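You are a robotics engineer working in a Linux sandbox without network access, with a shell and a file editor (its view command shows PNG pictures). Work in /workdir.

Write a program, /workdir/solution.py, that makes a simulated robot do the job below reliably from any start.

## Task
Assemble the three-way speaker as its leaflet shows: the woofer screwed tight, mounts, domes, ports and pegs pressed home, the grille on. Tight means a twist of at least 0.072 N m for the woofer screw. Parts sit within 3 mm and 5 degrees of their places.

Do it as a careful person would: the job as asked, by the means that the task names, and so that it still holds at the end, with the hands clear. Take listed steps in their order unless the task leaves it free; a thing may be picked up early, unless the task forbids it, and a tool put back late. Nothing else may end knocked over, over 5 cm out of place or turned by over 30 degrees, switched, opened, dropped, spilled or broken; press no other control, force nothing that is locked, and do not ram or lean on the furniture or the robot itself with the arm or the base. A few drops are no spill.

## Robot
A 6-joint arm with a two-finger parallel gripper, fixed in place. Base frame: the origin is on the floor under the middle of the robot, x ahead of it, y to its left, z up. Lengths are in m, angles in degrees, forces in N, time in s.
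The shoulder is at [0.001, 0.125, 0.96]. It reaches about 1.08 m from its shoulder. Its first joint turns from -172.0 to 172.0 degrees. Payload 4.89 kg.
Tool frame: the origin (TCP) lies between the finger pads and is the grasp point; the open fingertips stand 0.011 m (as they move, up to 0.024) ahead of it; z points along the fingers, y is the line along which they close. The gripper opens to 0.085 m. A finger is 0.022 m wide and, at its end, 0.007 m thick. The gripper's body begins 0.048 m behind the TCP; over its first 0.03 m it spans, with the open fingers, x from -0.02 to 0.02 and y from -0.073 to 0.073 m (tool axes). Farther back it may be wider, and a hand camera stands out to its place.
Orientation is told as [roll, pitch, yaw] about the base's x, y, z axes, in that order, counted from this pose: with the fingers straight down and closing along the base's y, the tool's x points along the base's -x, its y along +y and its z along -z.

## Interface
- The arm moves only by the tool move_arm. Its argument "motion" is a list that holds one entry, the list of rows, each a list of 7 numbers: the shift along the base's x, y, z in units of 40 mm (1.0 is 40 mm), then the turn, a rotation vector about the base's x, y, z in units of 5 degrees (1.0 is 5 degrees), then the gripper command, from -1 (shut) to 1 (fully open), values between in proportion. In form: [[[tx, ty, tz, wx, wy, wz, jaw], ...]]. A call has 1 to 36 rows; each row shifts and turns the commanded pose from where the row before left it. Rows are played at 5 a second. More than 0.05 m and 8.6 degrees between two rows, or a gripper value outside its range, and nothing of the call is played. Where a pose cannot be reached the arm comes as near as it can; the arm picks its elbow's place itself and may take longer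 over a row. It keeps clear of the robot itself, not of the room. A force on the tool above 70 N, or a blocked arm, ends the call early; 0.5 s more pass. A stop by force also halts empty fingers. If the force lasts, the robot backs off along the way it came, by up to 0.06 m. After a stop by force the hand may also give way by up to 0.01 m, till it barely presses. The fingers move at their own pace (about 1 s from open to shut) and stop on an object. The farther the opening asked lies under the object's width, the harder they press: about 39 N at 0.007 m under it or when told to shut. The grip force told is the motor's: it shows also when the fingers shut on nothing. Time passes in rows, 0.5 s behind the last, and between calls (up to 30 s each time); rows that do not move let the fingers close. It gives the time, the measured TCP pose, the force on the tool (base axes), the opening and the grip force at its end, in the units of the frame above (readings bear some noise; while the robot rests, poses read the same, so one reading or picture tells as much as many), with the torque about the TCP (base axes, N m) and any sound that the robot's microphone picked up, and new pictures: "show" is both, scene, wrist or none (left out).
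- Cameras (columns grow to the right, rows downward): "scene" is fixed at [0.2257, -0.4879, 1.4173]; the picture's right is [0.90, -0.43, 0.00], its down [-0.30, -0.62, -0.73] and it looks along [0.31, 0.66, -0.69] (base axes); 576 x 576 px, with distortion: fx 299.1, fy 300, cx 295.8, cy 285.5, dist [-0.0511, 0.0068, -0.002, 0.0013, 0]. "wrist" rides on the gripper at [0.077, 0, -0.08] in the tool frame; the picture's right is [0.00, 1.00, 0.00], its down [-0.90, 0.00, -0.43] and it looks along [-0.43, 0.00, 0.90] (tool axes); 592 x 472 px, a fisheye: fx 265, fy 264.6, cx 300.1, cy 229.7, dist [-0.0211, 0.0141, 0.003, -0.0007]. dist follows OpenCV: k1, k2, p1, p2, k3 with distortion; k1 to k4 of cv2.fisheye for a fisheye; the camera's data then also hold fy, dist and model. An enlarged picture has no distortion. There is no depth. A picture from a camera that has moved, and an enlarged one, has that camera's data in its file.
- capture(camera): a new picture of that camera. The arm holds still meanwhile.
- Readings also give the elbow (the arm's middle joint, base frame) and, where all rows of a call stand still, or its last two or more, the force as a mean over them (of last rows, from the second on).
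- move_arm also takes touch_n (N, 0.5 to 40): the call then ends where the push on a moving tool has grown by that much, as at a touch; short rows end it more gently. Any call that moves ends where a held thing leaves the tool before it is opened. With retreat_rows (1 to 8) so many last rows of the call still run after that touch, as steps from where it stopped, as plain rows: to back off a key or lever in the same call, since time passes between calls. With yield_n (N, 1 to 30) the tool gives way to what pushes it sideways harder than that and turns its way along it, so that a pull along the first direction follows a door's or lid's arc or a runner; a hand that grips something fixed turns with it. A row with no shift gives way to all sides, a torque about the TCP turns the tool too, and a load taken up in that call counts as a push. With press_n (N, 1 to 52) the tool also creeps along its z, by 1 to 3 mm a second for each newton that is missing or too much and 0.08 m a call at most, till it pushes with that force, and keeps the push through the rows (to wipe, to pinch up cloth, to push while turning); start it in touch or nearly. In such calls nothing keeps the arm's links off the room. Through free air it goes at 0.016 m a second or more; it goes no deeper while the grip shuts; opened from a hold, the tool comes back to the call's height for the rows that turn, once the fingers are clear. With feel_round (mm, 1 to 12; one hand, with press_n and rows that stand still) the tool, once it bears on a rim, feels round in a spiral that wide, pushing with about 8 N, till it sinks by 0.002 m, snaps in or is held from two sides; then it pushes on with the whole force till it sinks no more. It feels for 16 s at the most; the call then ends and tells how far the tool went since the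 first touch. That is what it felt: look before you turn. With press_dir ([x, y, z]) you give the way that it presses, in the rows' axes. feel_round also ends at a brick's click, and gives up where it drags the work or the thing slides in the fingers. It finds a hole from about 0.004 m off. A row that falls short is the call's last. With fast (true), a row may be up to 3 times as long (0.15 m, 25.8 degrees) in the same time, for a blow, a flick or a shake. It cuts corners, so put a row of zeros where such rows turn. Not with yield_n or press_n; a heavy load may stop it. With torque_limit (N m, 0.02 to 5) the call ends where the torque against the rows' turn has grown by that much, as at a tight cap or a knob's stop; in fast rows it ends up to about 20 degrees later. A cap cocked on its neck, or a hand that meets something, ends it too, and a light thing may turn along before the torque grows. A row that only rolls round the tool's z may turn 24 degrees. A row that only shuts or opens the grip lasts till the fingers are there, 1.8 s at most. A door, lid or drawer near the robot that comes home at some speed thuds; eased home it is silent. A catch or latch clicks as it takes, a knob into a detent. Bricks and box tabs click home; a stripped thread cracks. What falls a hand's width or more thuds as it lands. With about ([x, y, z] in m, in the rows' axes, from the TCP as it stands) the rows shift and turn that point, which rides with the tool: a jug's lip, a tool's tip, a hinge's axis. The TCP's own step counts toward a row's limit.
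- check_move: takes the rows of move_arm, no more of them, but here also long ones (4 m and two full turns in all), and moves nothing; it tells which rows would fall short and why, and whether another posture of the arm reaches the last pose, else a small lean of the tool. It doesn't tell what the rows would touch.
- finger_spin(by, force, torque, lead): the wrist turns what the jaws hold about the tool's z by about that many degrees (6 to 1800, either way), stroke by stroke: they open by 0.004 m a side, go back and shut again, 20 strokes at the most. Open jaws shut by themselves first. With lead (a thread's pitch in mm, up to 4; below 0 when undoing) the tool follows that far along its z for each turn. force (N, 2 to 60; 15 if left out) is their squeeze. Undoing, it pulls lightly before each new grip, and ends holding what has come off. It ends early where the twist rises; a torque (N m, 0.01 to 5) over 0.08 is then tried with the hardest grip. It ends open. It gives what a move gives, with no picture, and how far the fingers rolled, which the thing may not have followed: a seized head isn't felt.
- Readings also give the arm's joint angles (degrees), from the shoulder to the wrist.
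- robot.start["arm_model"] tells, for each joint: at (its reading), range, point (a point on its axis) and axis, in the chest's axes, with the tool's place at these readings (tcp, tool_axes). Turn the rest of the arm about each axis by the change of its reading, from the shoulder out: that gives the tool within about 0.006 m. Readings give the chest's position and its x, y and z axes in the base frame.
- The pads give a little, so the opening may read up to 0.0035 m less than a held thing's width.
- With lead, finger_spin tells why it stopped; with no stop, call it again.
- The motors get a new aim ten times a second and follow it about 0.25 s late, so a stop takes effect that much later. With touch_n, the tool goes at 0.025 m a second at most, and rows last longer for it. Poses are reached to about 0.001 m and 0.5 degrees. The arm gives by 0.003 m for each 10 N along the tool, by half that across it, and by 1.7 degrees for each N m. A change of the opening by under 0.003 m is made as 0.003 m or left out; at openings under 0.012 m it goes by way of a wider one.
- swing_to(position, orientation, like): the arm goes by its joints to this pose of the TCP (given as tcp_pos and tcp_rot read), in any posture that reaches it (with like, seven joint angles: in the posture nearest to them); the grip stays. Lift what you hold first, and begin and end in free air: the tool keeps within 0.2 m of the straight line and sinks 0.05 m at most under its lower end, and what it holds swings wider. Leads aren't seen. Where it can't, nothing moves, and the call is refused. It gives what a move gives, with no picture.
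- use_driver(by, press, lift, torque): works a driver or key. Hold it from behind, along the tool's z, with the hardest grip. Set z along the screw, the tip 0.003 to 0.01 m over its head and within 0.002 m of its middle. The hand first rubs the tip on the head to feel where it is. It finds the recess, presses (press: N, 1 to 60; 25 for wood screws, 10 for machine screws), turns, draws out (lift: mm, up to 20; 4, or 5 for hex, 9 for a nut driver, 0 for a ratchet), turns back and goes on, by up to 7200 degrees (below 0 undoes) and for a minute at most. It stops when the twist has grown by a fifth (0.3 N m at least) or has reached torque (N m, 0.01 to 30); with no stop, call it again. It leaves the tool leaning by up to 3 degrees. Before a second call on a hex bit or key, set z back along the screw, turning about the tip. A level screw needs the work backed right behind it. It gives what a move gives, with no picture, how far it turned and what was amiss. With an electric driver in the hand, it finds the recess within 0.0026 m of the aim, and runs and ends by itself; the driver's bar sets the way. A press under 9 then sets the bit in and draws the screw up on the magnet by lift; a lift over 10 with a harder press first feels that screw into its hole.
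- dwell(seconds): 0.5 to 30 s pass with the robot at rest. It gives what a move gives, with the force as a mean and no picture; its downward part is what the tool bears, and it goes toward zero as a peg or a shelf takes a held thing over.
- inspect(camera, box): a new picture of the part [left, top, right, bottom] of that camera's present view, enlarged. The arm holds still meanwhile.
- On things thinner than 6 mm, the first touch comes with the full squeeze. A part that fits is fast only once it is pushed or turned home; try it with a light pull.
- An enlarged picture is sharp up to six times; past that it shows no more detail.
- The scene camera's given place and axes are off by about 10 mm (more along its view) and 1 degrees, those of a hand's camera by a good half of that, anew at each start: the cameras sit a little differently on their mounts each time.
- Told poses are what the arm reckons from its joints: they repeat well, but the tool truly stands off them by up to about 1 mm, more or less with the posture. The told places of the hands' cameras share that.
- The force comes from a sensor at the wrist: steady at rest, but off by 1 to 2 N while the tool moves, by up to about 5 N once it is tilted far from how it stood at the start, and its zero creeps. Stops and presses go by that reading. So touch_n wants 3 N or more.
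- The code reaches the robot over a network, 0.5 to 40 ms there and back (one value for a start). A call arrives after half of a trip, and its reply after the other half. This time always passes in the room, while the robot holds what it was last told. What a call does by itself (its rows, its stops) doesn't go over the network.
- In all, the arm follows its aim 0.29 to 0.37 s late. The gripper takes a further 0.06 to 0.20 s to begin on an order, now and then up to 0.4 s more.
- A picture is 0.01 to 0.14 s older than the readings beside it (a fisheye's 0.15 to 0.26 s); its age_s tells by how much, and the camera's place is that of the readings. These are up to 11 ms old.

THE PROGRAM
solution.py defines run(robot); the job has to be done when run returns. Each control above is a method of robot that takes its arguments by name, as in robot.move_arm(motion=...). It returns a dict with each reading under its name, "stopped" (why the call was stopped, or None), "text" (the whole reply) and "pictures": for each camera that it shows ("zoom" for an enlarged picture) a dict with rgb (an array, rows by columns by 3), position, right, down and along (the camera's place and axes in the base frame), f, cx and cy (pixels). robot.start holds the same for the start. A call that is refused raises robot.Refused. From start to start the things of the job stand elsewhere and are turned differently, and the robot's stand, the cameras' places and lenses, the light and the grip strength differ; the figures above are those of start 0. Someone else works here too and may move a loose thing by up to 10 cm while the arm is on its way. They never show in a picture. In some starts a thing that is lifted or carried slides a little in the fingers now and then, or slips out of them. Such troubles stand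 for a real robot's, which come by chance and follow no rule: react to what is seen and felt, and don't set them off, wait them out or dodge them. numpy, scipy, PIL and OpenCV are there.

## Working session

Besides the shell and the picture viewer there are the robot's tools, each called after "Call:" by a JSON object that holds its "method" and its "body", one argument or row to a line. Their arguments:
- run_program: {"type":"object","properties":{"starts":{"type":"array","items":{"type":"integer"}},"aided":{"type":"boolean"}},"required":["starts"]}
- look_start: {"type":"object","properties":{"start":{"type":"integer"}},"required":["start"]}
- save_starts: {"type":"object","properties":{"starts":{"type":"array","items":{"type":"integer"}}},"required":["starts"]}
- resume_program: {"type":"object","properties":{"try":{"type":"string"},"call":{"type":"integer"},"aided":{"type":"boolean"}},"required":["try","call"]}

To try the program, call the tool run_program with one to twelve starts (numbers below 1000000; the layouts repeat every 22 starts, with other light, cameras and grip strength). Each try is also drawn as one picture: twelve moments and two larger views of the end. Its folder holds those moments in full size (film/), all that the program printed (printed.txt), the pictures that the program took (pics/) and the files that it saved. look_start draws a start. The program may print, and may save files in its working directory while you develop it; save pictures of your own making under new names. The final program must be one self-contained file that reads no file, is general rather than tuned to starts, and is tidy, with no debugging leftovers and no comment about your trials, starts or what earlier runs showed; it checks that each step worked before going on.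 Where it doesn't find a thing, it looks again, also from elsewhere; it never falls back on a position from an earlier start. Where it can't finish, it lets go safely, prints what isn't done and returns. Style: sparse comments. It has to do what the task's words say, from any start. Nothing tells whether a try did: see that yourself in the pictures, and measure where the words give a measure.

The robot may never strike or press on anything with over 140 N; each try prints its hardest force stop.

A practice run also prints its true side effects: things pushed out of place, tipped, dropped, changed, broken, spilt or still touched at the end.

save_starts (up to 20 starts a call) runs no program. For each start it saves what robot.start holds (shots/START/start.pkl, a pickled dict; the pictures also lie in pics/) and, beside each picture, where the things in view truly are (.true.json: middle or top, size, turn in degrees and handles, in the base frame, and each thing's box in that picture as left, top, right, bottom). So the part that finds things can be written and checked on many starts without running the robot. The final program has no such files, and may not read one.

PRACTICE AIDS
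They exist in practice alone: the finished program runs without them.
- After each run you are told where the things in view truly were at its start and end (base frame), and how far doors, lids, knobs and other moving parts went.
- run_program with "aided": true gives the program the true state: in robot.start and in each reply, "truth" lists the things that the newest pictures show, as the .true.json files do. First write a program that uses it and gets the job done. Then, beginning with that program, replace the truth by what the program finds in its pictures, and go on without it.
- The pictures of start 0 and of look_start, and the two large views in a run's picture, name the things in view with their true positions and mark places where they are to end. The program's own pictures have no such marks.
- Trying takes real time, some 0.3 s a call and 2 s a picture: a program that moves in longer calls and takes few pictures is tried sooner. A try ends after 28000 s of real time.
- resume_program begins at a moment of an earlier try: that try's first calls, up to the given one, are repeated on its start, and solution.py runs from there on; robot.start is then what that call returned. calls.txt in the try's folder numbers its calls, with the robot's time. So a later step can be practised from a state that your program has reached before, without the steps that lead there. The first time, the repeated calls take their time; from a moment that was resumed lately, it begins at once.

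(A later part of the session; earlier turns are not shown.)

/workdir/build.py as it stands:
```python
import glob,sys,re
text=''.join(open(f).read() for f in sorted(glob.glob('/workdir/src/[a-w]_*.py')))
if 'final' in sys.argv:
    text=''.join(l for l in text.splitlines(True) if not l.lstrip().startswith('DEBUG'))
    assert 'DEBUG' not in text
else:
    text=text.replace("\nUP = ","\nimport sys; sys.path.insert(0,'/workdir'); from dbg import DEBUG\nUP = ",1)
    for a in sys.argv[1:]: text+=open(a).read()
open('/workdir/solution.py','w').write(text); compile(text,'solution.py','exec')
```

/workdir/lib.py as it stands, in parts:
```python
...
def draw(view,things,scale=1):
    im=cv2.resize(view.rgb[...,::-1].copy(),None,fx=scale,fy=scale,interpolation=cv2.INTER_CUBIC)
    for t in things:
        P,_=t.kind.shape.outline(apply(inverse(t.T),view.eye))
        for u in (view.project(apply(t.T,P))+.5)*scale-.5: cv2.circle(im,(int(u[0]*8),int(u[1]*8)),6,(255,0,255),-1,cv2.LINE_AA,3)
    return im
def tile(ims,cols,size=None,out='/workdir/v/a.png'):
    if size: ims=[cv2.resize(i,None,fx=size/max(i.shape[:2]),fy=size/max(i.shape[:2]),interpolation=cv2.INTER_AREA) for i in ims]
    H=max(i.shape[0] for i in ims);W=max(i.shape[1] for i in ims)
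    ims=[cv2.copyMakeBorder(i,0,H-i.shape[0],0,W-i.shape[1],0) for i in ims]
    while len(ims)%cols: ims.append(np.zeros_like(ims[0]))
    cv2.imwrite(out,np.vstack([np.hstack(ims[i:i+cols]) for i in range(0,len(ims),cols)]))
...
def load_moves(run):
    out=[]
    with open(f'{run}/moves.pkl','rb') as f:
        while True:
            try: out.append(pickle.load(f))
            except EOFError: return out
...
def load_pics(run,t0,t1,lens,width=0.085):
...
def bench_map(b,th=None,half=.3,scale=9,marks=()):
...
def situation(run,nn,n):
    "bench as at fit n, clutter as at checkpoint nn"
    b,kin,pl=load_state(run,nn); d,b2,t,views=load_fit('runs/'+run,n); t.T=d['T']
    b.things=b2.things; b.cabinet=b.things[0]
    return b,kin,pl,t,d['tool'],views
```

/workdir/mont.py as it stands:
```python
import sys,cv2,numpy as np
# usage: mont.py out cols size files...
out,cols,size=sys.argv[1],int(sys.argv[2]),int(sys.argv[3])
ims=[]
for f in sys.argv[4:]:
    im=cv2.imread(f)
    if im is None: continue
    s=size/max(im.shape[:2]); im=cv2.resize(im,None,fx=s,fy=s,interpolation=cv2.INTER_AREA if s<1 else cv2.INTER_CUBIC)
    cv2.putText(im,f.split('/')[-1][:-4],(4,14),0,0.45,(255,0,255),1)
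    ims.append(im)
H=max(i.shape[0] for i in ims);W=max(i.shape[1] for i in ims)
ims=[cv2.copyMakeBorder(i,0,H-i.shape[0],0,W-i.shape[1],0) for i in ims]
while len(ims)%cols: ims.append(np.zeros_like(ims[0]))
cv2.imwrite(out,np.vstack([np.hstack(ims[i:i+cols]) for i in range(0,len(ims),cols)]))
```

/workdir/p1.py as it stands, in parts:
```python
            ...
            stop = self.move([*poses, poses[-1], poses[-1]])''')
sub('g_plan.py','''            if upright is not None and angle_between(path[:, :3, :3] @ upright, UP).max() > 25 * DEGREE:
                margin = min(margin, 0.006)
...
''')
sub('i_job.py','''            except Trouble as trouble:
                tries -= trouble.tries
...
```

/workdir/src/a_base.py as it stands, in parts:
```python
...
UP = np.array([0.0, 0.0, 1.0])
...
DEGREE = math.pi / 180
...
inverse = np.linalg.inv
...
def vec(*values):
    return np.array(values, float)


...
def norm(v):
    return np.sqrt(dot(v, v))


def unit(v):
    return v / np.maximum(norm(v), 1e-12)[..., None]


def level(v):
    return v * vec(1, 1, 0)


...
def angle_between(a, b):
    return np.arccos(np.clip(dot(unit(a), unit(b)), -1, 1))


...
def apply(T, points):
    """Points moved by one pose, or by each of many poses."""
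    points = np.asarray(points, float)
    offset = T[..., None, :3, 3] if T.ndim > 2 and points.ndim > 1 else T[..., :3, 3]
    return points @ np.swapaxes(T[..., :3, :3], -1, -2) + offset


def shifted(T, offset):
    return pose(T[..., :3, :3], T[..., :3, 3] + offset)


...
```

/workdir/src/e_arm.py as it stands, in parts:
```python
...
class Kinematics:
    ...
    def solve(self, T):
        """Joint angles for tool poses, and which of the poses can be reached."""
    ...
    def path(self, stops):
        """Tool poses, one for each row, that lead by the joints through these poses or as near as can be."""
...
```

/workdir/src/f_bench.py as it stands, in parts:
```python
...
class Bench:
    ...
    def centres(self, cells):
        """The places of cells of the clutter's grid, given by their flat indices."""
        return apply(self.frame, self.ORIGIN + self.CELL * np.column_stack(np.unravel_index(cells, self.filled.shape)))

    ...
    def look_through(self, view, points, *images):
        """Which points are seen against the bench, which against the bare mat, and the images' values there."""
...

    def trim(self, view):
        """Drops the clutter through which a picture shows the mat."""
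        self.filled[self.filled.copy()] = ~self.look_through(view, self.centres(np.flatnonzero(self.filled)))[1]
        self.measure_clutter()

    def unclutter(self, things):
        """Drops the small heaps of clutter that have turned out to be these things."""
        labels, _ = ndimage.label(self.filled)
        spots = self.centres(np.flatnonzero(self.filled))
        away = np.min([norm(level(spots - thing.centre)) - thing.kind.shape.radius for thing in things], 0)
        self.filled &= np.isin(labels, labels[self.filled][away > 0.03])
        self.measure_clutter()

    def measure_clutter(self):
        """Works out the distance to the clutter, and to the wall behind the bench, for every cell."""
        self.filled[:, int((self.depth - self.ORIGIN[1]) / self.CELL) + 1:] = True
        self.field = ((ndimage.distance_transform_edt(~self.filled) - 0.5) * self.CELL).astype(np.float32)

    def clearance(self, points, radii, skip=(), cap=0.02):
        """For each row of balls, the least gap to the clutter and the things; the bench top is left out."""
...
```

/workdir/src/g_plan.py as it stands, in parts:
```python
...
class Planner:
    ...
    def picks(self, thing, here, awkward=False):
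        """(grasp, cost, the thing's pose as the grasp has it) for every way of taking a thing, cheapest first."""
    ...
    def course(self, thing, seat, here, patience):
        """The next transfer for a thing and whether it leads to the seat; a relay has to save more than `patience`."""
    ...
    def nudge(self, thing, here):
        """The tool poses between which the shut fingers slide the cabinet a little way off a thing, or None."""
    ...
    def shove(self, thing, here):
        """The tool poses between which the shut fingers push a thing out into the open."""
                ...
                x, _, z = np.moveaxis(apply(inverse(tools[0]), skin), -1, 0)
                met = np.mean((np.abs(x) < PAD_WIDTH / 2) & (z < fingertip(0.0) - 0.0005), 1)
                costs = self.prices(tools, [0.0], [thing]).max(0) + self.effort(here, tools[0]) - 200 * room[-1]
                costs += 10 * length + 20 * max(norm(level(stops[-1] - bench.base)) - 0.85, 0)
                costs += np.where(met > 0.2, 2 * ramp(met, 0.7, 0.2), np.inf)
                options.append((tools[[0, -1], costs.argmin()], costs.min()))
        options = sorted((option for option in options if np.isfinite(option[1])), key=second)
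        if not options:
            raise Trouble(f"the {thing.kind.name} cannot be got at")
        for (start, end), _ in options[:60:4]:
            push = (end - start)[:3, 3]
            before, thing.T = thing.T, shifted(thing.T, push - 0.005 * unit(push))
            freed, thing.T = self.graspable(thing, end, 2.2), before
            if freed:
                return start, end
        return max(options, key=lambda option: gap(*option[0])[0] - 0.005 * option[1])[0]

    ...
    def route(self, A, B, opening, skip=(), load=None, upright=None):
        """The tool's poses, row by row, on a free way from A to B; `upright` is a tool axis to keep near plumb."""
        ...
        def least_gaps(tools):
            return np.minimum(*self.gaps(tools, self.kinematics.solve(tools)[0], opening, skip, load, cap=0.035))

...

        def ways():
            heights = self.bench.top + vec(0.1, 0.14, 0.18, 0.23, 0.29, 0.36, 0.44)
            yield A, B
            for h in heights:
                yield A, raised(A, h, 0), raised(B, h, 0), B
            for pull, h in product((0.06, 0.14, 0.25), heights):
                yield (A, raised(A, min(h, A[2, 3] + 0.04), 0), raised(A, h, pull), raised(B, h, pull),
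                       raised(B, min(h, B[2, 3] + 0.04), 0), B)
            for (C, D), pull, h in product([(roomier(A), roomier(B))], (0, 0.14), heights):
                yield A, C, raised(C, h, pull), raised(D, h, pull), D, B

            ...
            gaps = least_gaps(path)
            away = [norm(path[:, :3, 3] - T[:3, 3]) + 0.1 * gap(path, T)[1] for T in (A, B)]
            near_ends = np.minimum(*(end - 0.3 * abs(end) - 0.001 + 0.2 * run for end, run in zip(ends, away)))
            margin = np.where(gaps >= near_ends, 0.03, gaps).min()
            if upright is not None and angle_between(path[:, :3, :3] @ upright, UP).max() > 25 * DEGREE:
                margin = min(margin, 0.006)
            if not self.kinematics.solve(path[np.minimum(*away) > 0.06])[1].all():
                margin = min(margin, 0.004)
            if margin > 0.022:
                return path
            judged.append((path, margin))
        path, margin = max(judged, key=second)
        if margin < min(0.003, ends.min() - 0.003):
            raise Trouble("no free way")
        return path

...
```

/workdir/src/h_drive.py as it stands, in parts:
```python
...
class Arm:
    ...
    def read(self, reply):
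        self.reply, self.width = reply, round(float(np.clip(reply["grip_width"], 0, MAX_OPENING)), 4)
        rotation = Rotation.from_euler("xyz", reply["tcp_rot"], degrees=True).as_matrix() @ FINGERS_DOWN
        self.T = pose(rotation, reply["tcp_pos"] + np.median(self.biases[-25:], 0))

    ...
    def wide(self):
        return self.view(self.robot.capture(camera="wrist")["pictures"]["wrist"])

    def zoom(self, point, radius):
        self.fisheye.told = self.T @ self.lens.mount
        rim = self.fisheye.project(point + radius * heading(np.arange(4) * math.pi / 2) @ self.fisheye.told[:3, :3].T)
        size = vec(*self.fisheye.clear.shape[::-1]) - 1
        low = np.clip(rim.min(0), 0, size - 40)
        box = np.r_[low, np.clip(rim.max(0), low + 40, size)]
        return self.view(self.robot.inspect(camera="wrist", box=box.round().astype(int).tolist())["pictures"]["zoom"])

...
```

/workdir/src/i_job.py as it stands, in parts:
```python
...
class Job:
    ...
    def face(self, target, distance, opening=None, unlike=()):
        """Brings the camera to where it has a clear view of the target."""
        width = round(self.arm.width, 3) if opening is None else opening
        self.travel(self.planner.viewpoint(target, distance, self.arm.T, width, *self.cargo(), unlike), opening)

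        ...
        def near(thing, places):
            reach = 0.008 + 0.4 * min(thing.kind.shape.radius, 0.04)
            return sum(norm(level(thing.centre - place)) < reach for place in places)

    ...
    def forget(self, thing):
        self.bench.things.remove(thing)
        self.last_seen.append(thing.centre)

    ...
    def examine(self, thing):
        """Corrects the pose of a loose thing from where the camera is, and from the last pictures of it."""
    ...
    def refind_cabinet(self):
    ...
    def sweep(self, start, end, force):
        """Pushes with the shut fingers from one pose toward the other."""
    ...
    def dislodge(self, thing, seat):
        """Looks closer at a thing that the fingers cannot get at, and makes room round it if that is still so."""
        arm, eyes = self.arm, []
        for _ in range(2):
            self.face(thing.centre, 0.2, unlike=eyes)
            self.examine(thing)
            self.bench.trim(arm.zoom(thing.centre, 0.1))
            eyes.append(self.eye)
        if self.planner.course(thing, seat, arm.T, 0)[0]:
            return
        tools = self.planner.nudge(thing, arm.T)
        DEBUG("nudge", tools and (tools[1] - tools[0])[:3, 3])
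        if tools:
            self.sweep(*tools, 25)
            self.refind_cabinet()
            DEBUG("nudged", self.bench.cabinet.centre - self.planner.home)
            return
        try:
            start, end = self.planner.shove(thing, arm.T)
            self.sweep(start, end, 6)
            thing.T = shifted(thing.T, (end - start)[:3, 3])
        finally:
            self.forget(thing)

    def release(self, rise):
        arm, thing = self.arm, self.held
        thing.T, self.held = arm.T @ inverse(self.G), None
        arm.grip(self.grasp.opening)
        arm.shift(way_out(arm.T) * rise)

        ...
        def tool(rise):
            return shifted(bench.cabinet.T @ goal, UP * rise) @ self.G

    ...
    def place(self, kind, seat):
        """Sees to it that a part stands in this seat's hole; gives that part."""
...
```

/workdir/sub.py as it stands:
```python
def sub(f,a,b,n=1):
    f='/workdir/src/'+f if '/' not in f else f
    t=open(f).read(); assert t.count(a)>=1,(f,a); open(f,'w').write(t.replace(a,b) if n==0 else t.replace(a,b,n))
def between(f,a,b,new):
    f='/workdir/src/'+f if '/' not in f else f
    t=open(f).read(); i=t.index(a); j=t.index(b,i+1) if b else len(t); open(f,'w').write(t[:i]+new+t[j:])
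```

```bash
cd /workdir; cat src/e_arm.py; cat lib.py | head -80
```

```text
# ---------------------------------------------------------------- the robot's own shape

CAMERA_MOUNT = pose(axes(vec(-0.4305, 0, 0.9026), vec(0, 1, 0)), vec(0.077, 0, -0.08))
PAD_WIDTH = 0.022


def fingertip(opening):
    """How far the fingertips stand ahead of the TCP."""
    return np.interp(opening, [0, 0.012, 0.02, 0.04, 0.06, 0.085], [0.0241, 0.0244, 0.0242, 0.0225, 0.0189, 0.0111])


@cache
def hand_balls(opening):
    """Centres and radii, in the tool's frame, of balls that fill the fingers and the hand."""
    half, tip = opening * 500, fingertip(opening) * 1000
    pad = [(x, y, 0, 0) for x in (-11, -5.5, 0, 5.5, 11) for y in (0, 7.2)]
    pad += [(x, y, -z, 0) for x in (-11, 11) for y in (0, 7.2) for z in (5, 10, 16, 24)]
    pad += [(x, 3.6, -z, 3.6) for x in (-7.4, 0, 7.4) for z in (3.6, 9, 15, 22, 30)]
    carrier = [(x, y, -z, 0) for x in (-7, 0, 7) for y, z in ((12, 5.5), (13.7, 9), (13.7, 14), (13.7, 20), (13.7, 27))]
    joint = [(x, y, -z, 8) for x in (-5.5, 5.5) for y, z in ((7, 33), (14.5, 42), (24, 50))]
    finger = np.array(pad + carrier + joint) + (0, half, tip, 0)
    links = [np.linspace((x, half + 7, tip - 46, 9), (x, 13, -78, 9), 3) for x in (-12, 12)]
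    links.append(np.linspace((0, half + 24, tip - 54, 14), (0, max(54, 44 + half / 2.2), -82, 14), 3))
    side = np.vstack([finger, *links])
    palm = [(0, y, z, 23) for y in (-22, 0, 22) for z in (-68, -88)]
    body = [(0, 0, -z, 42) for z in (118, 145, 172, 200)] + [(79, 0, -96, 23), (52, 0, -106, 12), (-35, 0, -97, 25)]
    balls = np.vstack([side, side * (1, -1, 1, 1), palm, body]) / 1000
    return balls[:, :3], balls[:, 3]


def hide_hand(view, opening):
    tool = view.told @ inverse(view.lens.mount)
    points, radii = hand_balls(round(opening, 4))
    cube = np.array(list(product((-1, 1), repeat=3)))
    boxes = apply(tool, points)[:, None] + (0.85 * radii[:, None, None] + 0.0015) * cube @ tool[:3, :3].T
    in_pad = radii < 0.004
    for side in (1, -1):
        view.cover(view.clear, boxes[(radii == 0) & (points[:, 1] * side > 0)].reshape(-1, 3), 0)
        view.cover(view.clear, boxes[~in_pad & (radii < 0.015) & (points[:, 1] * side > 0)
                                     & (points[:, 2] > -0.1)].reshape(-1, 3), 0)
    view.cover(view.clear, apply(tool, cube * (0.022, 0.075, 0.03) + (0, 0, -0.076)), 0)


class Kinematics:
    LIMITS = np.array([[-168, 168], [-93, 110], [14, 158], [-62, 268], [15, 165], [-171, 171]]) * DEGREE
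    BALL_RADII = np.repeat([0.052, 0.05, 0.05, 0.052, 0.06], [2, 3, 3, 6, 1])

    def __init__(self, start):
        model = start["arm_model"]
        points, spindles = np.array(model["point"]), np.array(model["axis"])
        across = unit(spindles[1])
        self.base = points[0] + np.array(start["chest position"])
        self.upper = norm(np.cross(points[3] - points[1], across))
        self.fore = norm(np.cross(points[4] - points[3], across))
        self.offset = (points[5] - points[0]) @ across
        self.link = abs((points[6] - points[5]) @ spindles[5])
        self.hand = abs((np.array(model["tcp"]) - points[5]) @ spindles[6])
        self.refused = []

    def solve(self, T):
        """Joint angles for tool poses, and which of the poses can be reached."""
        x, z = T[..., :3, 0], T[..., :3, 2]
        wrist = T[..., :3, 3] - self.hand * z - self.base
        radius = np.maximum(norm(wrist[..., :2]), self.offset)
        q1 = wrap(azimuth(wrist) - np.arcsin(self.offset / radius))
        out, across = heading(q1), heading(q1 + math.pi / 2)
        link = unit(np.cross(z, across))
        a, h = dot(wrist - self.link * link, out), (wrist - self.link * link)[..., 2]
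        bend = np.clip((a * a + h * h - self.upper ** 2 - self.fore ** 2) / (2 * self.upper * self.fore), -1, 1)
        q3 = np.arccos(bend)
        q2 = np.arctan2(a, h) - np.arctan2(self.fore * np.sin(q3), self.upper + self.fore * bend)
        q4 = q2 + q3 + np.arctan2(link[..., 2], dot(link, out))
        q6 = np.arctan2(dot(np.cross(x, link), z), -dot(link, x))
        joints = np.stack([q1, q2, q3, q4, angle_between(z, across), q6], -1)
        within = ((joints > self.LIMITS[:, 0]) & (joints < self.LIMITS[:, 1])).all(-1)
        folded = joints[..., 4] > (142 + 18 * np.sin(q6 - 62 * DEGREE) ** 2) * DEGREE
        for posture in self.refused:
            within &= np.abs(joints - posture).max(-1) > 7 * DEGREE
        return joints, within & ~folded & (radius > 0.3)

    def chain(self, joints):
        q1, q2, q3, q4, q5, q6 = np.moveaxis(joints[..., None], -2, 0)
        out, across = heading(q1[..., 0]), heading(q1[..., 0] + math.pi / 2)
        upper, fore, link = (out * np.sin(a) + UP * np.cos(a) for a in (q2, q2 + q3, q2 + q3 - q4 + math.pi / 2))
        z = np.cross(across, link) * np.sin(q5) + across * np.cos(q5)
        elbow = self.base + self.upper * upper
        inner = elbow + self.fore * fore
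        middle = inner + self.offset * across
        outer = middle + self.link * link
        x = -link * np.cos(q6) - np.cross(z, link) * np.sin(q6)
        return pose(axes(z, x), outer + self.hand * z), (elbow, inner, middle, outer), (across, link, z)

    def forward(self, joints):
        return self.chain(joints)[0]

    def path(self, stops):
        """Tool poses, one for each row, that lead by the joints through these poses or as near as can be."""
        joints, path = self.solve(np.array(stops))[0], []
        joints[1:-1] = np.clip(joints[1:-1], *self.LIMITS.T)
        for a, b in zip(joints, joints[1:]):
            fine = self.forward(np.linspace(a, b, 25))
            shift, angle = gap(fine[:-1], fine[1:])
            effort = np.r_[0, np.cumsum(np.maximum(shift / 0.046, angle / (8 * DEGREE)))]
            if effort[-1] > 0.01:
                marks = np.linspace(0, effort[-1], math.ceil(effort[-1]) + 1)
                shares = np.interp(marks, effort, np.linspace(0, 1, 25))
                path += list(self.forward(a + np.r_[shares[1:], 1][:, None] * (b - a)))
        return np.array(path + [stops[-1]])

    def balls(self, joints):
        """Centres of balls that fill the wrist and the forearm."""
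        _, (elbow, inner, middle, outer), (across, link, z) = self.chain(joints)
        centres = [outer - 0.015 * z, outer + 0.03 * z, middle - 0.015 * link, middle + 0.02 * link,
                   middle + 0.055 * link, inner - 0.015 * across, inner + 0.03 * across, inner + 0.08 * across]
        return np.stack(centres + [inner + (elbow - inner) * k / 7 for k in range(1, 8)], -2)
import glob,pickle,time,sys
from dbg import DEBUG
for _f in sorted(glob.glob('/workdir/src/[a-w]_*.py')): exec(compile(open(_f).read(),_f,'exec'))
np.set_printoptions(precision=4,suppress=True,linewidth=200)
NAMES={'cabinet':'three-way cabinet','woofer':'square woofer','grille':'slatted grille','midrange dome':'dome midrange','tweeter dome':'dome tweeter','port':'bass port','peg':'grille peg','screw':'woofer screw'}
def L(s,n): return pickle.load(open(f'/workdir/data/{s}/{n}.pkl','rb'))
def draw(view,things,scale=1):
    im=cv2.resize(view.rgb[...,::-1].copy(),None,fx=scale,fy=scale,interpolation=cv2.INTER_CUBIC)
    for t in things:
        P,_=t.kind.shape.outline(apply(inverse(t.T),view.eye))
        for u in (view.project(apply(t.T,P))+.5)*scale-.5: cv2.circle(im,(int(u[0]*8),int(u[1]*8)),6,(255,0,255),-1,cv2.LINE_AA,3)
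    return im
def tile(ims,cols,size=None,out='/workdir/v/a.png'):
    if size: ims=[cv2.resize(i,None,fx=size/max(i.shape[:2]),fy=size/max(i.shape[:2]),interpolation=cv2.INTER_AREA) for i in ims]
    H=max(i.shape[0] for i in ims);W=max(i.shape[1] for i in ims)
    ims=[cv2.copyMakeBorder(i,0,H-i.shape[0],0,W-i.shape[1],0) for i in ims]
    while len(ims)%cols: ims.append(np.zeros_like(ims[0]))
    cv2.imwrite(out,np.vstack([np.hstack(ims[i:i+cols]) for i in range(0,len(ims),cols)]))
def load_views(s):
    recs=L(s,'recs'); E,g,C=L(s,'cal2'); lens=Lens(mat_tint([p for p in recs if p['tag']=='calwide']),E,g)
    V={}
    for p in recs[2:]:
        v=View(p,lens); hide_hand(v,.085); V.setdefault(p['tag'],[]).append(v)
    return V,C
KINDS={k.name:k for k in PARTS+BLOCKS+[CABINET]}
def load_bench(s):
    things,frame,depth,bits,shape=L(s,'bench'); kin=Kinematics(L(s,'start'))
    b=Bench.__new__(Bench); b.things=[Thing(KINDS[n],T) for n,T in things]; b.cabinet=b.things[0]; b.base=kin.base; b.top=b.cabinet.T[2,3]
    b.frame,b.depth=frame,depth; b.filled=np.unpackbits(bits)[:np.prod(shape)].reshape(shape).astype(bool)
    back=b.ORIGIN[1]+np.arange(shape[1])*b.CELL>depth
    b.filled&=ndimage.binary_dilation(ndimage.binary_opening(b.filled[...,1:3].all(-1),np.ones((2,2))))[...,None]|back[None,:,None]; b.measure_clutter()
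    return b,kin
def load_fit(run,n,scale=1):
    d=pickle.load(open(f'{run}/f{n:03d}.pkl','rb')); lens=Lens(*d['lens']); views=[]
    for png,told,focal,centre,fisheye,clear in d['views']:
        rgb=cv2.imdecode(png,1); clear=np.unpackbits(clear)[:rgb.shape[0]*rgb.shape[1]].reshape(rgb.shape[:2])
        if scale!=1: rgb=cv2.resize(rgb,None,fx=scale,fy=scale,interpolation=cv2.INTER_AREA); clear=cv2.resize(clear,rgb.shape[1::-1],interpolation=cv2.INTER_NEAREST)
        v=View.__new__(View); v.rgb,v.lens,v.told,v.focal,v.centre,v.fisheye,v.clear,v.colours=rgb,lens,told,focal*scale,(centre+.5)*scale-.5,fisheye,clear,{}
        views.append(v)
    b=Bench.__new__(Bench); b.things=[Thing(KINDS[k],T,np.zeros(3) if s else None) for k,T,s in d['things']]; b.cabinet=b.things[0]; b.top=b.cabinet.T[2,3]
    t=Thing(KINDS[d['kind']],d['T0']); b.things.append(t)
    return d,b,t,views
def load_moves(run):
    out=[]
    with open(f'{run}/moves.pkl','rb') as f:
        while True:
            try: out.append(pickle.load(f))
            except EOFError: return out
def load_state(run,nn):
    s=pickle.load(open(f'/workdir/runs/{run}/state{nn:02d}.pkl','rb')); kin=Kinematics(pickle.load(open(f'/workdir/runs/{run}/start.pkl','rb')))
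    b=object.__new__(Bench); b.things=[Thing(KINDS[n],T,seat) for n,T,seat in s['things']]
    b.cabinet=b.things[0]; b.base=kin.base; b.top=s['top']; b.frame=s['frame']; b.depth=s['depth']; b.refuted=[]; 
    b.filled=np.unpackbits(s['bits'])[:np.prod(s['shape'])].reshape(s['shape']).astype(bool); b.measure_clutter()
    return b,kin,Planner(kin,b)
def load_pics(run,t0,t1,lens,width=0.085):
    import json
    from PIL import Image
    calls=[l.split() for l in open(f'/workdir/runs/{run}/calls.txt') if l[0].isdigit()]
    times=[float(c[1]) for c in calls if c[3] in ('capture','inspect')]
    files=sorted(glob.glob(f'/workdir/runs/{run}/pics/*.json'),key=lambda f:int(f.split('/')[-1].split('_')[0]))[2:]
    out=[]
    for f,t in zip(files,times):
        if t0<=t<=t1:
            d=json.load(open(f)); d['rgb']=np.array(Image.open(f[:-4]+'png').convert('RGB')); v=View(d,lens); hide_hand(v,width); v.time=t; v.name=f.split('/')[-1]; out.append(v)
    return out
def pic(run,name,lens,width=0.085):
    import json
    from PIL import Image
    f=glob.glob(f'/workdir/runs/{run}/pics/{name:03d}_*.json')[0]
    d=json.load(open(f)); d['rgb']=np.array(Image.open(f[:-4]+'png').convert('RGB')); v=View(d,lens); hide_hand(v,width); v.name=name; return v
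def resurvey(run,first,last):
    "bench and lens from the survey pictures first..last of a run"
    import os
    cache=f'/workdir/runs/{run}/resurvey.pkl'
    names=[int(f.split('/')[-1][:3]) for f in sorted(glob.glob(f'/workdir/runs/{run}/pics/*.json'))]
    lens=Lens((0.19,0.16)); views=[pic(run,n,lens) for n in names if first<=n<=last]
    wides=[v for v in views if v.fisheye is not None]; lens.tint=mat_tint([{'rgb':v.rgb} for v in wides[:6]])
    if os.path.exists(cache): T,lens.correction,lens.gain=pickle.load(open(cache,'rb'))
    else:
        T=cabinet_poses(wides[0])[0][0]; T=calibrate(views[:12],CABINET.shape,T,0.012); T=calibrate(views,CABINET.shape,T,0.003,0.72)
```

```bash
cd /workdir; grep -h -A3 "plan screw direct False" runs/054_*/log.txt | grep -v "examine\|^--\|#" | cut -c1-130 | grep -v "touch" | head -70; python3 mont.py v/m.jpg 3 450 runs/054_start152/f026.jpg runs/054_start152/f027.jpg runs/054_start152/f028.jpg; sed -n 80,140p lib.py
```

```text
 165.8   327 plan screw direct False cost 1.36/3.97 grasp 0.92 w 9/20 lean 15>15 r 0.95>0.73 z 722.6
 181.4   336 grip screw width 0.0096 miss [-0.25  0.15 -0.02] left 1.525 air 0.0419
 235.2   401 plan screw direct False cost 0.40/3.87 grasp 0.25 w 9/20 lean 0>0 r 0.79>0.81 z 722.6
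 248.2   410 grip screw width 0.0089 miss [-0.23 -0.11  0.13] left 0 air 0.1981
 265.4   430 plan screw direct False cost 0.87/3.41 grasp 0.40 w 9/20 lean 8>8 r 0.79>0.73 z 722.6
 274.0   436 plan screw direct True cost 2.10/3.71 grasp 1.10 w 9/20 lean 52>30 r 0.81>0.79 z 791.6
 300.6   468 plan screw direct False cost 0.65/3.79 grasp 0.55 w 9/20 lean 0>0 r 0.74>0.73 z 722.6
 313.4   477 grip screw width 0.0089 miss [-0.43 -0.16  0.2 ] left 1.389 air 0.1981
 243.3   419 plan screw direct False cost 0.47/2.74 grasp 0.25 w 9/20 lean 0>0 r 0.54>0.53 z 722.8
 255.9   427 grip screw width 0.0088 miss [-0.53 -0.16  0.2 ] left 1.411 air 0.1981
 288.6   470 plan screw direct False cost 1.90/4.42 grasp 1.20 w 9/28 lean 30>30 r 1.02>0.88 z 722.8
 306.3   481 grip screw width 0.0092 miss [0.1  0.16 0.04] left 0 air 0.4797
 307.4   482    move {} | stopped in row 3: the held thing left the tool |  F [0.8, 0.8, 0.1] err [-0.1 -0.6 -2.7]
 330.2   516 plan screw direct False cost 1.97/4.62 grasp 1.24 w 9/20 lean 38>38 r 1.00>0.66 z 722.8
 356.5   530 grip screw width 0.0096 miss [ 0.26 -0.21  0.07] left 0 air -0.03185
 162.3   316 plan screw direct False cost 0.37/3.21 grasp 0.25 w 9/20 lean 0>0 r 0.64>0.67 z 722.2
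 173.9   323 grip screw width 0.0087 miss [ 0.04 -0.37  0.2 ] left 1.638 air 0.1981
 213.8   375 plan screw direct False cost 1.40/3.20 grasp 1.10 w 9/20 lean 22>22 r 0.71>0.60 z 722.2
 227.2   384 grip screw width 0.0087 miss [-0.12 -0.4   0.67] left 0 air 0.8353
 258.9   425 plan screw direct False cost 0.61/3.52 grasp 0.25 w 9/20 lean 0>0 r 0.89>0.69 z 722.2
 271.7   434 grip screw width 0.0087 miss [ 0.09 -0.12  0.02] left 0 air 0.1981
 284.5   450 plan screw direct True cost 2.24/3.22 grasp 1.10 w 9/20 lean 60>22 r 0.69>0.71 z 791.6
 131.7   279 plan screw direct False cost 0.60/3.50 grasp 0.55 w 9/20 lean 0>0 r 0.66>0.64 z 722.7
 146.2   288 grip screw width 0.0088 miss [ 0.32 -0.34  0.23] left 0 air 0.1981
 183.8   336 plan screw direct False cost 0.61/3.52 grasp 0.50 w 9/20 lean 0>0 r 0.70>0.66 z 722.7
 197.1   344 grip screw width 0.0088 miss [-0.01 -0.45  0.22] left 0 air 0.1641
 209.2   358 plan screw direct True cost 2.11/3.17 grasp 1.10 w 9/20 lean 60>22 r 0.66>0.74 z 792.1
 234.2   394 plan screw direct False cost 0.92/3.53 grasp 0.65 w 9/36 lean 0>0 r 0.61>0.71 z 722.7
 252.7   406 grip screw width 0.0092 miss [0.3  0.14 0.55] left 0 air 1.616
 309.2   473 plan screw direct False cost 1.58/4.10 grasp 1.20 w 9/20 lean 30>30 r 0.91>0.66 z 722.7
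 325.1   482 grip screw width 0.0097 miss [ 0.38  0.11 -0.34] left 1.603 air -0.1091
 158.3   305 plan screw direct False cost 0.41/3.64 grasp 0.25 w 9/20 lean 0>0 r 0.80>0.87 z 722.2
 172.3   314 grip screw width 0.0088 miss [-0.13 -0.15  0.36] left 0 air 0.1981
 182.7   325 plan screw direct True cost 2.32/3.40 grasp 1.10 w 9/20 lean 60>23 r 0.87>0.74 z 791.9
 207.7   367 plan screw direct False cost 1.28/3.73 grasp 0.95 w 9/36 lean 7>8 r 0.79>0.65 z 722.2
 226.6   380 grip screw width 0.0084 miss [-0.65  0.13  0.43] left 0 air 1.693
 227.5   380    move {} | stopped in row 3: the held thing left the tool |  F [-0.5, -1.1, 1.0] err [-1.1  1.  -2.4]
 246.1   410 plan screw direct False cost 0.87/3.35 grasp 0.55 w 9/20 lean 7>7 r 0.80>0.74 z 722.2
 271.6   426 grip screw width 0.0088 miss [-0.05 -0.07  0.49] left 0 air 0.3997
 277.0   433    move {} | stopped in row 18: the held thing left the tool | thud F [0.3, -0.9, 0.3] err [225.93  54.62   2.59]
 420.8   606 plan screw direct False cost 3.10/4.61 grasp 1.68 w 9/36 lean 45>31 r 0.87>0.74 z 722.2
 448.7   622 grip screw width 0.004 miss [ 0.42 -0.08  0.69] left 0 air 0.8017
 137.7   299 plan screw direct False cost 0.74/4.18 grasp 0.65 w 9/36 lean 0>0 r 0.63>0.69 z 722.7
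 154.1   310 grip screw width 0.0094 miss [-0.64  0.13 -0.2 ] left 0 air 1.616
 216.3   388 plan screw direct False cost 0.97/4.27 grasp 0.55 w 9/20 lean 0>0 r 0.58>0.67 z 722.7
 231.7   399 grip screw width 0.009 miss [-0.5   0.16  0.2 ] left 1.476 air 0.1981
 267.2   444 plan screw direct False cost 1.77/4.56 grasp 1.17 w 9/36 lean 15>15 r 0.87>0.67 z 722.7
 283.9   455 grip screw width 0.0097 miss [-0.09 -0.08  0.13] left 0 air 1.356
 302.2   486 plan screw direct False cost 0.79/4.68 grasp 0.55 w 9/20 lean 0>0 r 0.67>0.62 z 722.7
 325.8   501 grip screw width 0.009 miss [-0.46 -0.35  0.2 ] left 1.365 air 0.1981
 384.9   578 plan screw direct False cost 1.16/4.10 grasp 1.05 w 21/32 lean 0>0 r 0.65>0.67 z 722.7
 408.6   593 grip screw width 0.0203 miss [0.   0.38 0.9 ] left 1.009 air 0.8953
        T=cabinet_poses(wides[0])[0][0]; T=calibrate(views[:12],CABINET.shape,T,0.012); T=calibrate(views,CABINET.shape,T,0.003,0.72)
        pickle.dump((T,lens.correction,lens.gain),open(cache,'wb'))
    b=Bench(Thing(CABINET,T),vec(.06,0,.96),wides); b.detect([GRILLE,*BLOCKS],views)
    return b,lens,views
def clutter_from(b,run,nn):
    s,_,_=load_state(run,nn); b.frame,b.depth,b.filled,b.field,b.base=s.frame,s.depth,s.filled,s.field,s.base
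def bench_map(b,th=None,half=.3,scale=9,marks=()):
    H=np.where(b.filled.any(-1),b.filled.shape[2]-np.argmax(b.filled[...,::-1],-1),0)
    im=cv2.applyColorMap((H.T[::-1]*4).astype(np.uint8),cv2.COLORMAP_JET); im=cv2.resize(im,None,fx=scale,fy=scale,interpolation=cv2.INTER_NEAREST)
    px=lambda P:[(int((p[0]+.5)*scale),int((H.shape[1]-p[1]-.5)*scale)) for p in (apply(inverse(b.frame),P)-b.ORIGIN)/b.CELL]
    for t in b.things:
        for p in px(t.skin): cv2.circle(im,p,1,(255,255,255) if t is not th else (0,0,255),-1)
    for r in (.6,.8,1.0):
        for p in px(level(b.base)+r*heading(np.arange(0,6.3,.02))): cv2.circle(im,p,1,(0,255,255),-1)
    for p in px(np.array(marks).reshape(-1,3)): cv2.circle(im,p,3,(0,255,0),-1)
    x,y=px((th or b.cabinet).centre[None])[0]; n=int(half/b.CELL*scale)
    im=cv2.copyMakeBorder(im,n,n,n,n,0); return im[y:y+2*n,x:x+2*n]
def situation(run,nn,n):
    "bench as at fit n, clutter as at checkpoint nn"
    b,kin,pl=load_state(run,nn); d,b2,t,views=load_fit('runs/'+run,n); t.T=d['T']
    b.things=b2.things; b.cabinet=b.things[0]
    return b,kin,pl,t,d['tool'],views
```

```bash
cd /workdir; export OMP_NUM_THREADS=1 OPENBLAS_NUM_THREADS=1; cat > t95.py <<'EOF'
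from lib import *
b,kin,pl,t,A,views=situation('054_start152',17,28)
print(t.centre,t.T[:3,2],norm(level(t.centre-b.base)))
ims=[bench_map(b,t,0.25,8)]
import json
calls=[l.split() for l in open('runs/054_start152/calls.txt') if l[0].isdigit()]
V=load_pics('054_start152',280,332,views[0].lens)
print([v.name for v in V])
ims+=[draw(v,[t]) for v in V if v.fisheye is not None or v is V[-1] or v is V[-3]]
tile(ims,4,480)
EOF
python3 t95.py
```

```text
[ 0.5217 -0.6515  0.7227] [ 0.7838 -0.606   0.1357] 0.7983594364268333
['177_zoom.json', '178_wrist.json', '180_zoom.json', '182_zoom.json', '185_zoom.json', '187_zoom.json', '189_zoom.json', '192_zoom.json', '194_zoom.json', '195_zoom.json', '198_zoom.json', '199_zoom.json']
```

View /workdir/v/a.png

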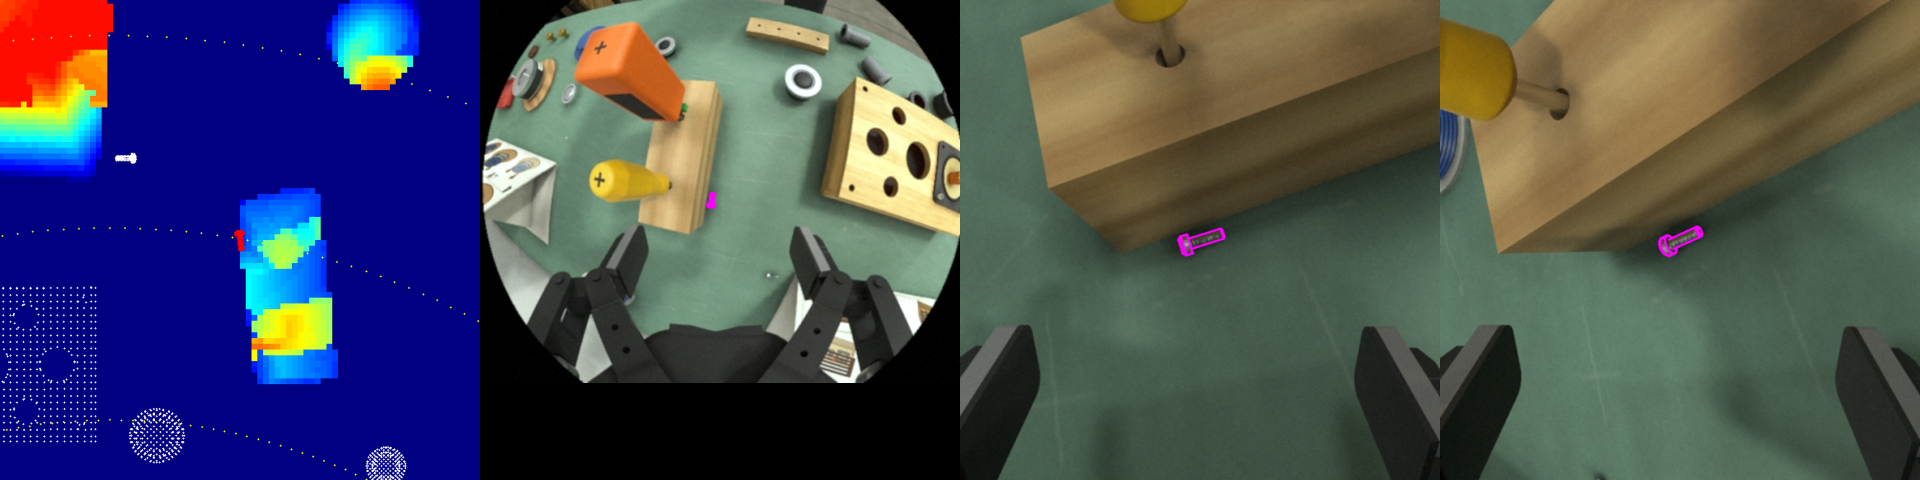

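```bash
cd /workdir; export OMP_NUM_THREADS=1 OPENBLAS_NUM_THREADS=1; cat t88.py | head -30; grep -l "cannot be got at" runs/*/log.txt | sed 's/runs.//;s/.log.txt//' | tr '\n' ' '; cat > t96.py <<'EOF'
from lib import *
ims=[]
for run,nn,n in [('054_start152',17,28),('050_start126',17,38),('046_start110',17,37),('046_start114',17,41)]:
    try: b,kin,pl,t,A,views=situation(run,nn,n)
    except Exception as e: print(run,e); continue
    ims.append(bench_map(b,t,0.15,8))
    print(run,t.centre,'r',norm(level(t.centre-b.base)),'clear',b.clearance(t.skin,0.0,[t]))
    for k in range(3):
        P=pl.picks(t,A,True); s='none'
        if P:
            g,c,T=P[0]; tool=T@g.G
            s=f'cost {c:.2f} grasp {g.cost:.2f} w {g.width*1000:.0f}/{g.opening*1000:.0f} lean {angle_between(tool[:3,2],-UP)/DEGREE:.0f}'
        try: a,e=pl.shove(t,A); sh=(e-a)[:3,3]
        except Trouble: sh=None
        print('  ',k,s,'shove',sh)
        spots=b.centres(np.flatnonzero(b.filled)); near=np.zeros_like(b.filled); near[b.filled]=norm(level(spots-t.centre))<0.06
        b.filled&=~near|ndimage.binary_erosion(b.filled,np.ones((3,3,1)))
        b.measure_clutter()
tile(ims,4)
EOF
python3 t96.py
```

```text
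from lib import *
D=type('X',(),{'g':globals()})
for run,nn,n in (('046_start110',17,37),('046_start114',17,41),('046_start111',17,28),('046_start111',17,13),('046_start111',17,32),('044_start39',2,136)):
    b,kin,pl,t,A,views=situation(run,nn,n); pl.home=b.cabinet.centre
    C=inverse(b.cabinet.T); t0=time.time()
    plan,direct=pl.course(t,np.array(t.kind.seats[3])/1000,A,.6)
    print(run,n,apply(C,t.centre),plan and DEBUG.plan.__func__(D,plan),round(time.time()-t0,1)); t0=time.time()
    r=pl.nudge(t,A); print('   nudge',r and (apply(C,r[0][:3,3]),apply(C,r[1][:3,3]),(C@r[0])[:3,2]),round(time.time()-t0,1)); t0=time.time()
    try: r=pl.shove(t,A); print('   shove',(apply(C,r[0][:3,3]),apply(C,r[1][:3,3]),(C@r[0])[:3,2]),round(time.time()-t0,1))
    except Trouble as e: print('  ',e)
044_start39 046_start110 046_start111 046_start114 048_start111 050_start126 054_start152 054_start152 [ 0.5217 -0.6515  0.7227] r 0.7983594364268333 clear 0.0020027076825499535
   0 none shove None
   1 none shove None
   2 cost 3.25 grasp 2.03 w 21/32 lean 52 shove None
050_start126 [ 0.2838 -0.825   0.7227] r 0.8548761603561584 clear 0.005403109826147556
   0 none shove None
   1 cost 3.54 grasp 1.63 w 9/36 lean 38 shove [-0.028   0.0108  0.    ]
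   2 cost 2.49 grasp 1.48 w 9/36 lean 38 shove [ 0.0243 -0.0176  0.    ]
046_start110 [0.6195 0.4561 0.7228] r 0.7218266995492552 clear 0.004642562505570703
   0 none shove [-0.0495  0.0495  0.    ]
   1 none shove [-0.0495  0.0495  0.    ]
   2 none shove [-0.0495  0.0495  0.    ]
046_start114 [0.9576 0.4843 0.7228] r 1.0199526195872328 clear 0.018588997287431124
   0 none shove None
   1 none shove None
   2 none shove None
```

View /workdir/v/a.png

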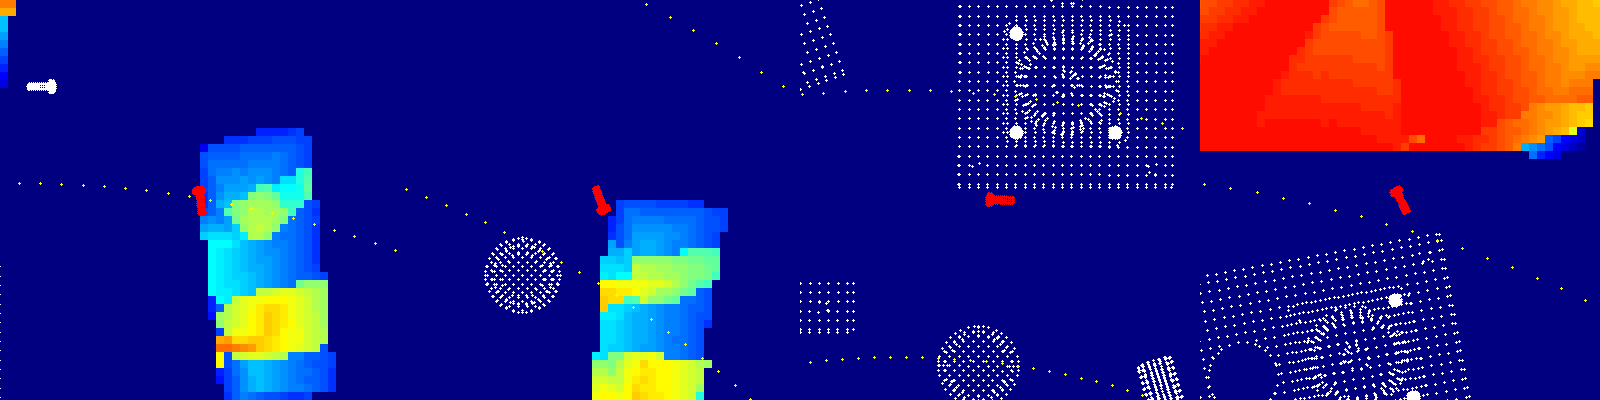

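```bash
cd /workdir; export OMP_NUM_THREADS=1 OPENBLAS_NUM_THREADS=1; cat > _ed.py <<'EOF'
from sub import *
sub('g_plan.py','''        def ways():
            heights = self.bench.top + vec(0.1, 0.14, 0.18, 0.23, 0.29, 0.36, 0.44)
            yield A, B
''','''        def skimming(pull):
            """Like a string drawn taut over what lies between."""
            stops, rises = np.array([A, *self.kinematics.path([A, B])]), np.arange(0, 0.3, 0.012)
            shares = np.linspace(0, 1, len(stops))
            stops = shifted(stops, pull * np.sin(math.pi * shares)[:, None] * unit(level(self.bench.base - A[:3, 3])))
            gaps = least_gaps(shifted(stops[:, None], UP * rises[:, None]).reshape(-1, 4, 4)).reshape(len(stops), -1)
            needs, kinks = rises[(np.minimum(gaps, 0.017) - 1e-4 * rises).argmax(1)], [0, len(stops) - 1]
            needs = (needs + ndimage.maximum_filter1d(needs, 3)) / 2
            while (slack := needs - np.interp(shares, shares[kinks], needs[kinks])).max() > 0.002:
                kinks = sorted([*kinks, slack.argmax()])
            return A, *shifted(stops, np.outer(needs, UP))[kinks], B

        def ways():
            heights = self.bench.top + vec(0.1, 0.14, 0.18, 0.23, 0.29, 0.36, 0.44)
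            yield A, B
            if load is not None:
                yield skimming(0)
''')
sub('g_plan.py','''            if margin > 0.022:
                return path''','''            if margin > (0.022 if load is None else 0.012):
                return path''')
EOF
cp src/g_plan.py /tmp/g_plan_before.py; python3 _ed.py; cat > t97.py <<'EOF'
from lib import *
import re,collections
S=collections.defaultdict(list)
for d in sorted(glob.glob('runs/054_*')):
    run=d[5:]; M=load_moves(d); log=open(d+'/log.txt').read().splitlines(); nn=None
    for i,l in enumerate(log):
        if 'checkpoint' in l: nn=int(l.split('checkpoint')[1].split()[0])
        if '#' in l and 'examine' in l: n=int(l.split('#')[1].split()[0])
        if ' grip ' in l and 'width' in l and nn:
            t0=float(l.split()[0]); name=l.split(' grip ')[1].split(' width')[0]
            ms=[]
            for m in M:
                if m['t']>t0+0.01:
                    if m['guards']: break
                    ms.append(m)
                    if m['stop']: break
            if len(ms)<2 or len(ms[1]['chain'])>36: continue
            b,kin,pl,t,A,views=situation(run,nn,n)
            grip=[x for x in M if x['t']<=t0+0.01][-1]; Gi=inverse(grip['T'])@t.T
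            skin=t.kind.shape.skin; load=apply(Gi,skin[::len(skin)//300+1]); A,B=ms[1]['chain'][0],ms[1]['chain'][-1]
            up=inverse(Gi)[2,:3] if t.kind.shape.symmetry else None
            t1=time.time()
            try: P=pl.route(A,B,round(grip['w'],3),[t],load,up)
            except Trouble as e: print(run,t0,e); continue
            old=ms[1]['chain'][1:-2]
            h=lambda P:apply(P@Gi,t.kind.shape.middle)[:,2]-b.top
            g=np.minimum(*pl.gaps(P,kin.solve(P)[0],round(grip['w'],3),[t],load,cap=0.035))
            S[name].append((h(old).max(),h(P).max(),h(old).mean(),h(P).mean(),len(old),len(P),g.min(),time.time()-t1))
            if h(P).max()>0.17: print(run,t0,name,np.round(S[name][-1],3),np.round(A[:3,3],2),np.round(B[:3,3],2))
for k,v in S.items(): print(k.ljust(15),len(v),np.mean(v,0).round(3))
EOF
time python3 t97.py
```

```text
054_start132 979.4 port [ 0.348  0.287  0.28   0.199 32.    23.     0.018  0.037] [0.91 0.06 0.81] [0.84 0.53 0.88]
054_start132 1034.5 peg [ 0.343  0.192  0.239  0.13  32.    25.     0.013  0.045] [0.57 0.69 0.81] [0.79 0.66 0.85]
054_start132 1269.8 peg [ 0.213  0.213  0.164  0.171 29.    25.     0.015  0.067] [0.56 0.41 0.8 ] [0.88 0.56 0.86]
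054_start148 1056.6 port [ 0.216  0.216  0.155  0.155 26.    26.     0.018  0.209] [ 0.25 -0.68  0.81] [ 0.42 -0.57  0.88]
054_start152 448.7 screw [ 0.339  0.269  0.224  0.185 31.    27.     0.014  0.197] [ 0.65 -0.63  0.8 ] [ 0.29 -0.69  0.78]
screw           35 [ 0.156  0.109  0.121  0.087 20.629 18.029  0.019  0.038]
midrange mount  5 [ 0.155  0.131  0.139  0.117 12.2   11.6    0.018  0.024]
tweeter mount   5 [ 0.155  0.121  0.139  0.109 15.2   12.2    0.018  0.028]
midrange dome   5 [ 0.153  0.125  0.141  0.113 13.8   11.2    0.017  0.027]
tweeter dome    5 [ 0.149  0.121  0.13   0.104 17.6   12.4    0.013  0.023]
port            15 [ 0.192  0.144  0.153  0.113 22.8   19.733  0.02   0.048]
peg             26 [ 0.174  0.122  0.132  0.09  21.269 17.885  0.019  0.035]
grille          4 [ 0.162  0.155  0.152  0.143 18.75  18.25   0.016  0.048]
real	0m19.741s
user	0m17.926s
sys	0m1.550s
```

```bash
cd /workdir; export OMP_NUM_THREADS=1 OPENBLAS_NUM_THREADS=1; cat > _ed.py <<'EOF'
from sub import *
between('g_plan.py','        def skimming(pull):','        def ways():','''        def skimming():
            """As low as a string drawn taut over what lies between."""
            stops, rises = np.array([A, *self.kinematics.path([A, B])]), np.arange(0, 0.3, 0.012)
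            gaps = least_gaps(shifted(stops[:, None], UP * rises[:, None]).reshape(-1, 4, 4)).reshape(len(stops), -1)
            needs, kinks = rises[(np.minimum(gaps, 0.017) - 1e-4 * rises).argmax(1)], [0, len(stops) - 1]
            needs = (needs + ndimage.maximum_filter1d(needs, 3)) / 2
            while (excess := needs - np.interp(range(len(stops)), kinks, needs[kinks])).max() > 0.002:
                kinks = sorted([*kinks, excess.argmax()])
            return A, *shifted(stops, np.outer(needs, UP))[kinks], B

''')
sub('g_plan.py','skimming(0)','skimming()')
sub('g_plan.py','''cannot be got at")''','''cannot be got at", tries=6)''')
between('f_bench.py','    def trim(self, view):','    def unclutter','''    def trim(self, views):
        """Drops the clutter through which pictures show the mat."""
        for view in views:
            self.filled[self.filled.copy()] = ~self.look_through(view, self.centres(np.flatnonzero(self.filled)))[1]
        self.measure_clutter()

    def shave(self, place):
        """Takes the outer layer, which may well be air, off the clutter round a place."""
        far = norm(level(self.centres(np.flatnonzero(self.filled)) - place)) > 0.06
        self.filled[self.filled.copy()] = far | ndimage.binary_erosion(self.filled, np.ones((3, 3, 1)))[self.filled]
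        self.measure_clutter()

''')
between('i_job.py','        arm, eyes = self.arm, []\n        for _ in range(2):','    def release(','''        arm, eyes = self.arm, []
        for _ in range(3):
            self.face(thing.centre, 0.2, unlike=eyes)
            self.examine(thing)
            self.bench.trim([arm.zoom(thing.centre, 0.1), arm.wide()])
            eyes.append(self.eye)
        if not self.planner.course(thing, seat, arm.T, 0)[0]:
            self.bench.shave(thing.centre)
        if self.planner.course(thing, seat, arm.T, 0)[0]:
            return
        tools = self.planner.nudge(thing, arm.T)
        DEBUG("nudge", tools and (tools[1] - tools[0])[:3, 3])
        if tools:
            self.sweep(*tools, 25)
            self.refind_cabinet()
            DEBUG("nudged", self.bench.cabinet.centre - self.planner.home)
        else:
            start, end = self.planner.shove(thing, arm.T)
            self.sweep(start, end, 6)
            thing.T = shifted(thing.T, (end - start)[:3, 3])
            self.forget(thing)

''')
EOF
python3 _ed.py; python3 build.py; python3 mont.py v/m.jpg 4 400 runs/054_start146/f07[89].jpg runs/054_start146/f08[1-2].jpg; sed -n 321,335p runs/054_start146/log.txt | cut -c1-180
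```

```text
 958.2  1156 TROUBLE the port was not made out in the fingers
 958.2  1159 plan port direct True cost 0.87/2.42 grasp 0.16 w 35/46 lean 39>45 r 0.61>0.82 z 761.5
 966.5  1162    #82 examine port q 0.83 d [-15.01  -6.24   0.  ] rot [-0.    0.    1.97]
 966.5  1163 plan port direct True cost 0.57/2.12 grasp 0.16 w 35/46 lean 39>45 r 0.60>0.82 z 761.5
 969.4  1165    #83 examine port q 0.86 d [0.02 0.06 0.  ] rot [-0.   -0.   -0.04]
 975.2  1168 grip port width 0.0344 miss [ 0.27  0.12 -0.04] left 0 air 4.539
 983.2  1174    #84 regauge port q 0.91 d [ 1.08 -0.82 -0.31] rot [ 0.08 -0.34 -0.02]
 983.2  1174    #85 register cabinet q 0.96 d [ 0.74 -0.53  0.21] rot [0.   0.   0.01]
 987.4  1177 insert port depth 33.19 of 33 off [ 0.52 -0.23 -0.19] [1.4, -1.8, 2.3]
 990.0  1179    #86 register cabinet q 0.93 d [-0.01  0.04  0.1 ] rot [0.   0.   0.02]
 990.0  1179    #87 sight port q 0.88 d [ 0.01 -0.07 -1.31] rot [0.1  0.25 0.  ] rise 0.69 astray 0.14 tilt [0.25 0.1 ]
 995.1  1182    #88 register cabinet q 0.88 d [-0.49  0.57  0.06] rot [ 0.    0.   -0.02]
 999.9  1187    move {'press_n': 36, 'press_dir': [0, 0, -1]} |  | snap F [-8.5, -2.2, 35.0] err [ 0.1   0.47 -0.81]
 999.9  1187 push snap 0.0213 [-8.5, -2.2, 35.0]
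1000.7  1188    move {} | stopped in row 3: the held thing left the tool |  F [-0.5, -0.4, -0.4] err [  0.5   -0.23 -20.61]
```

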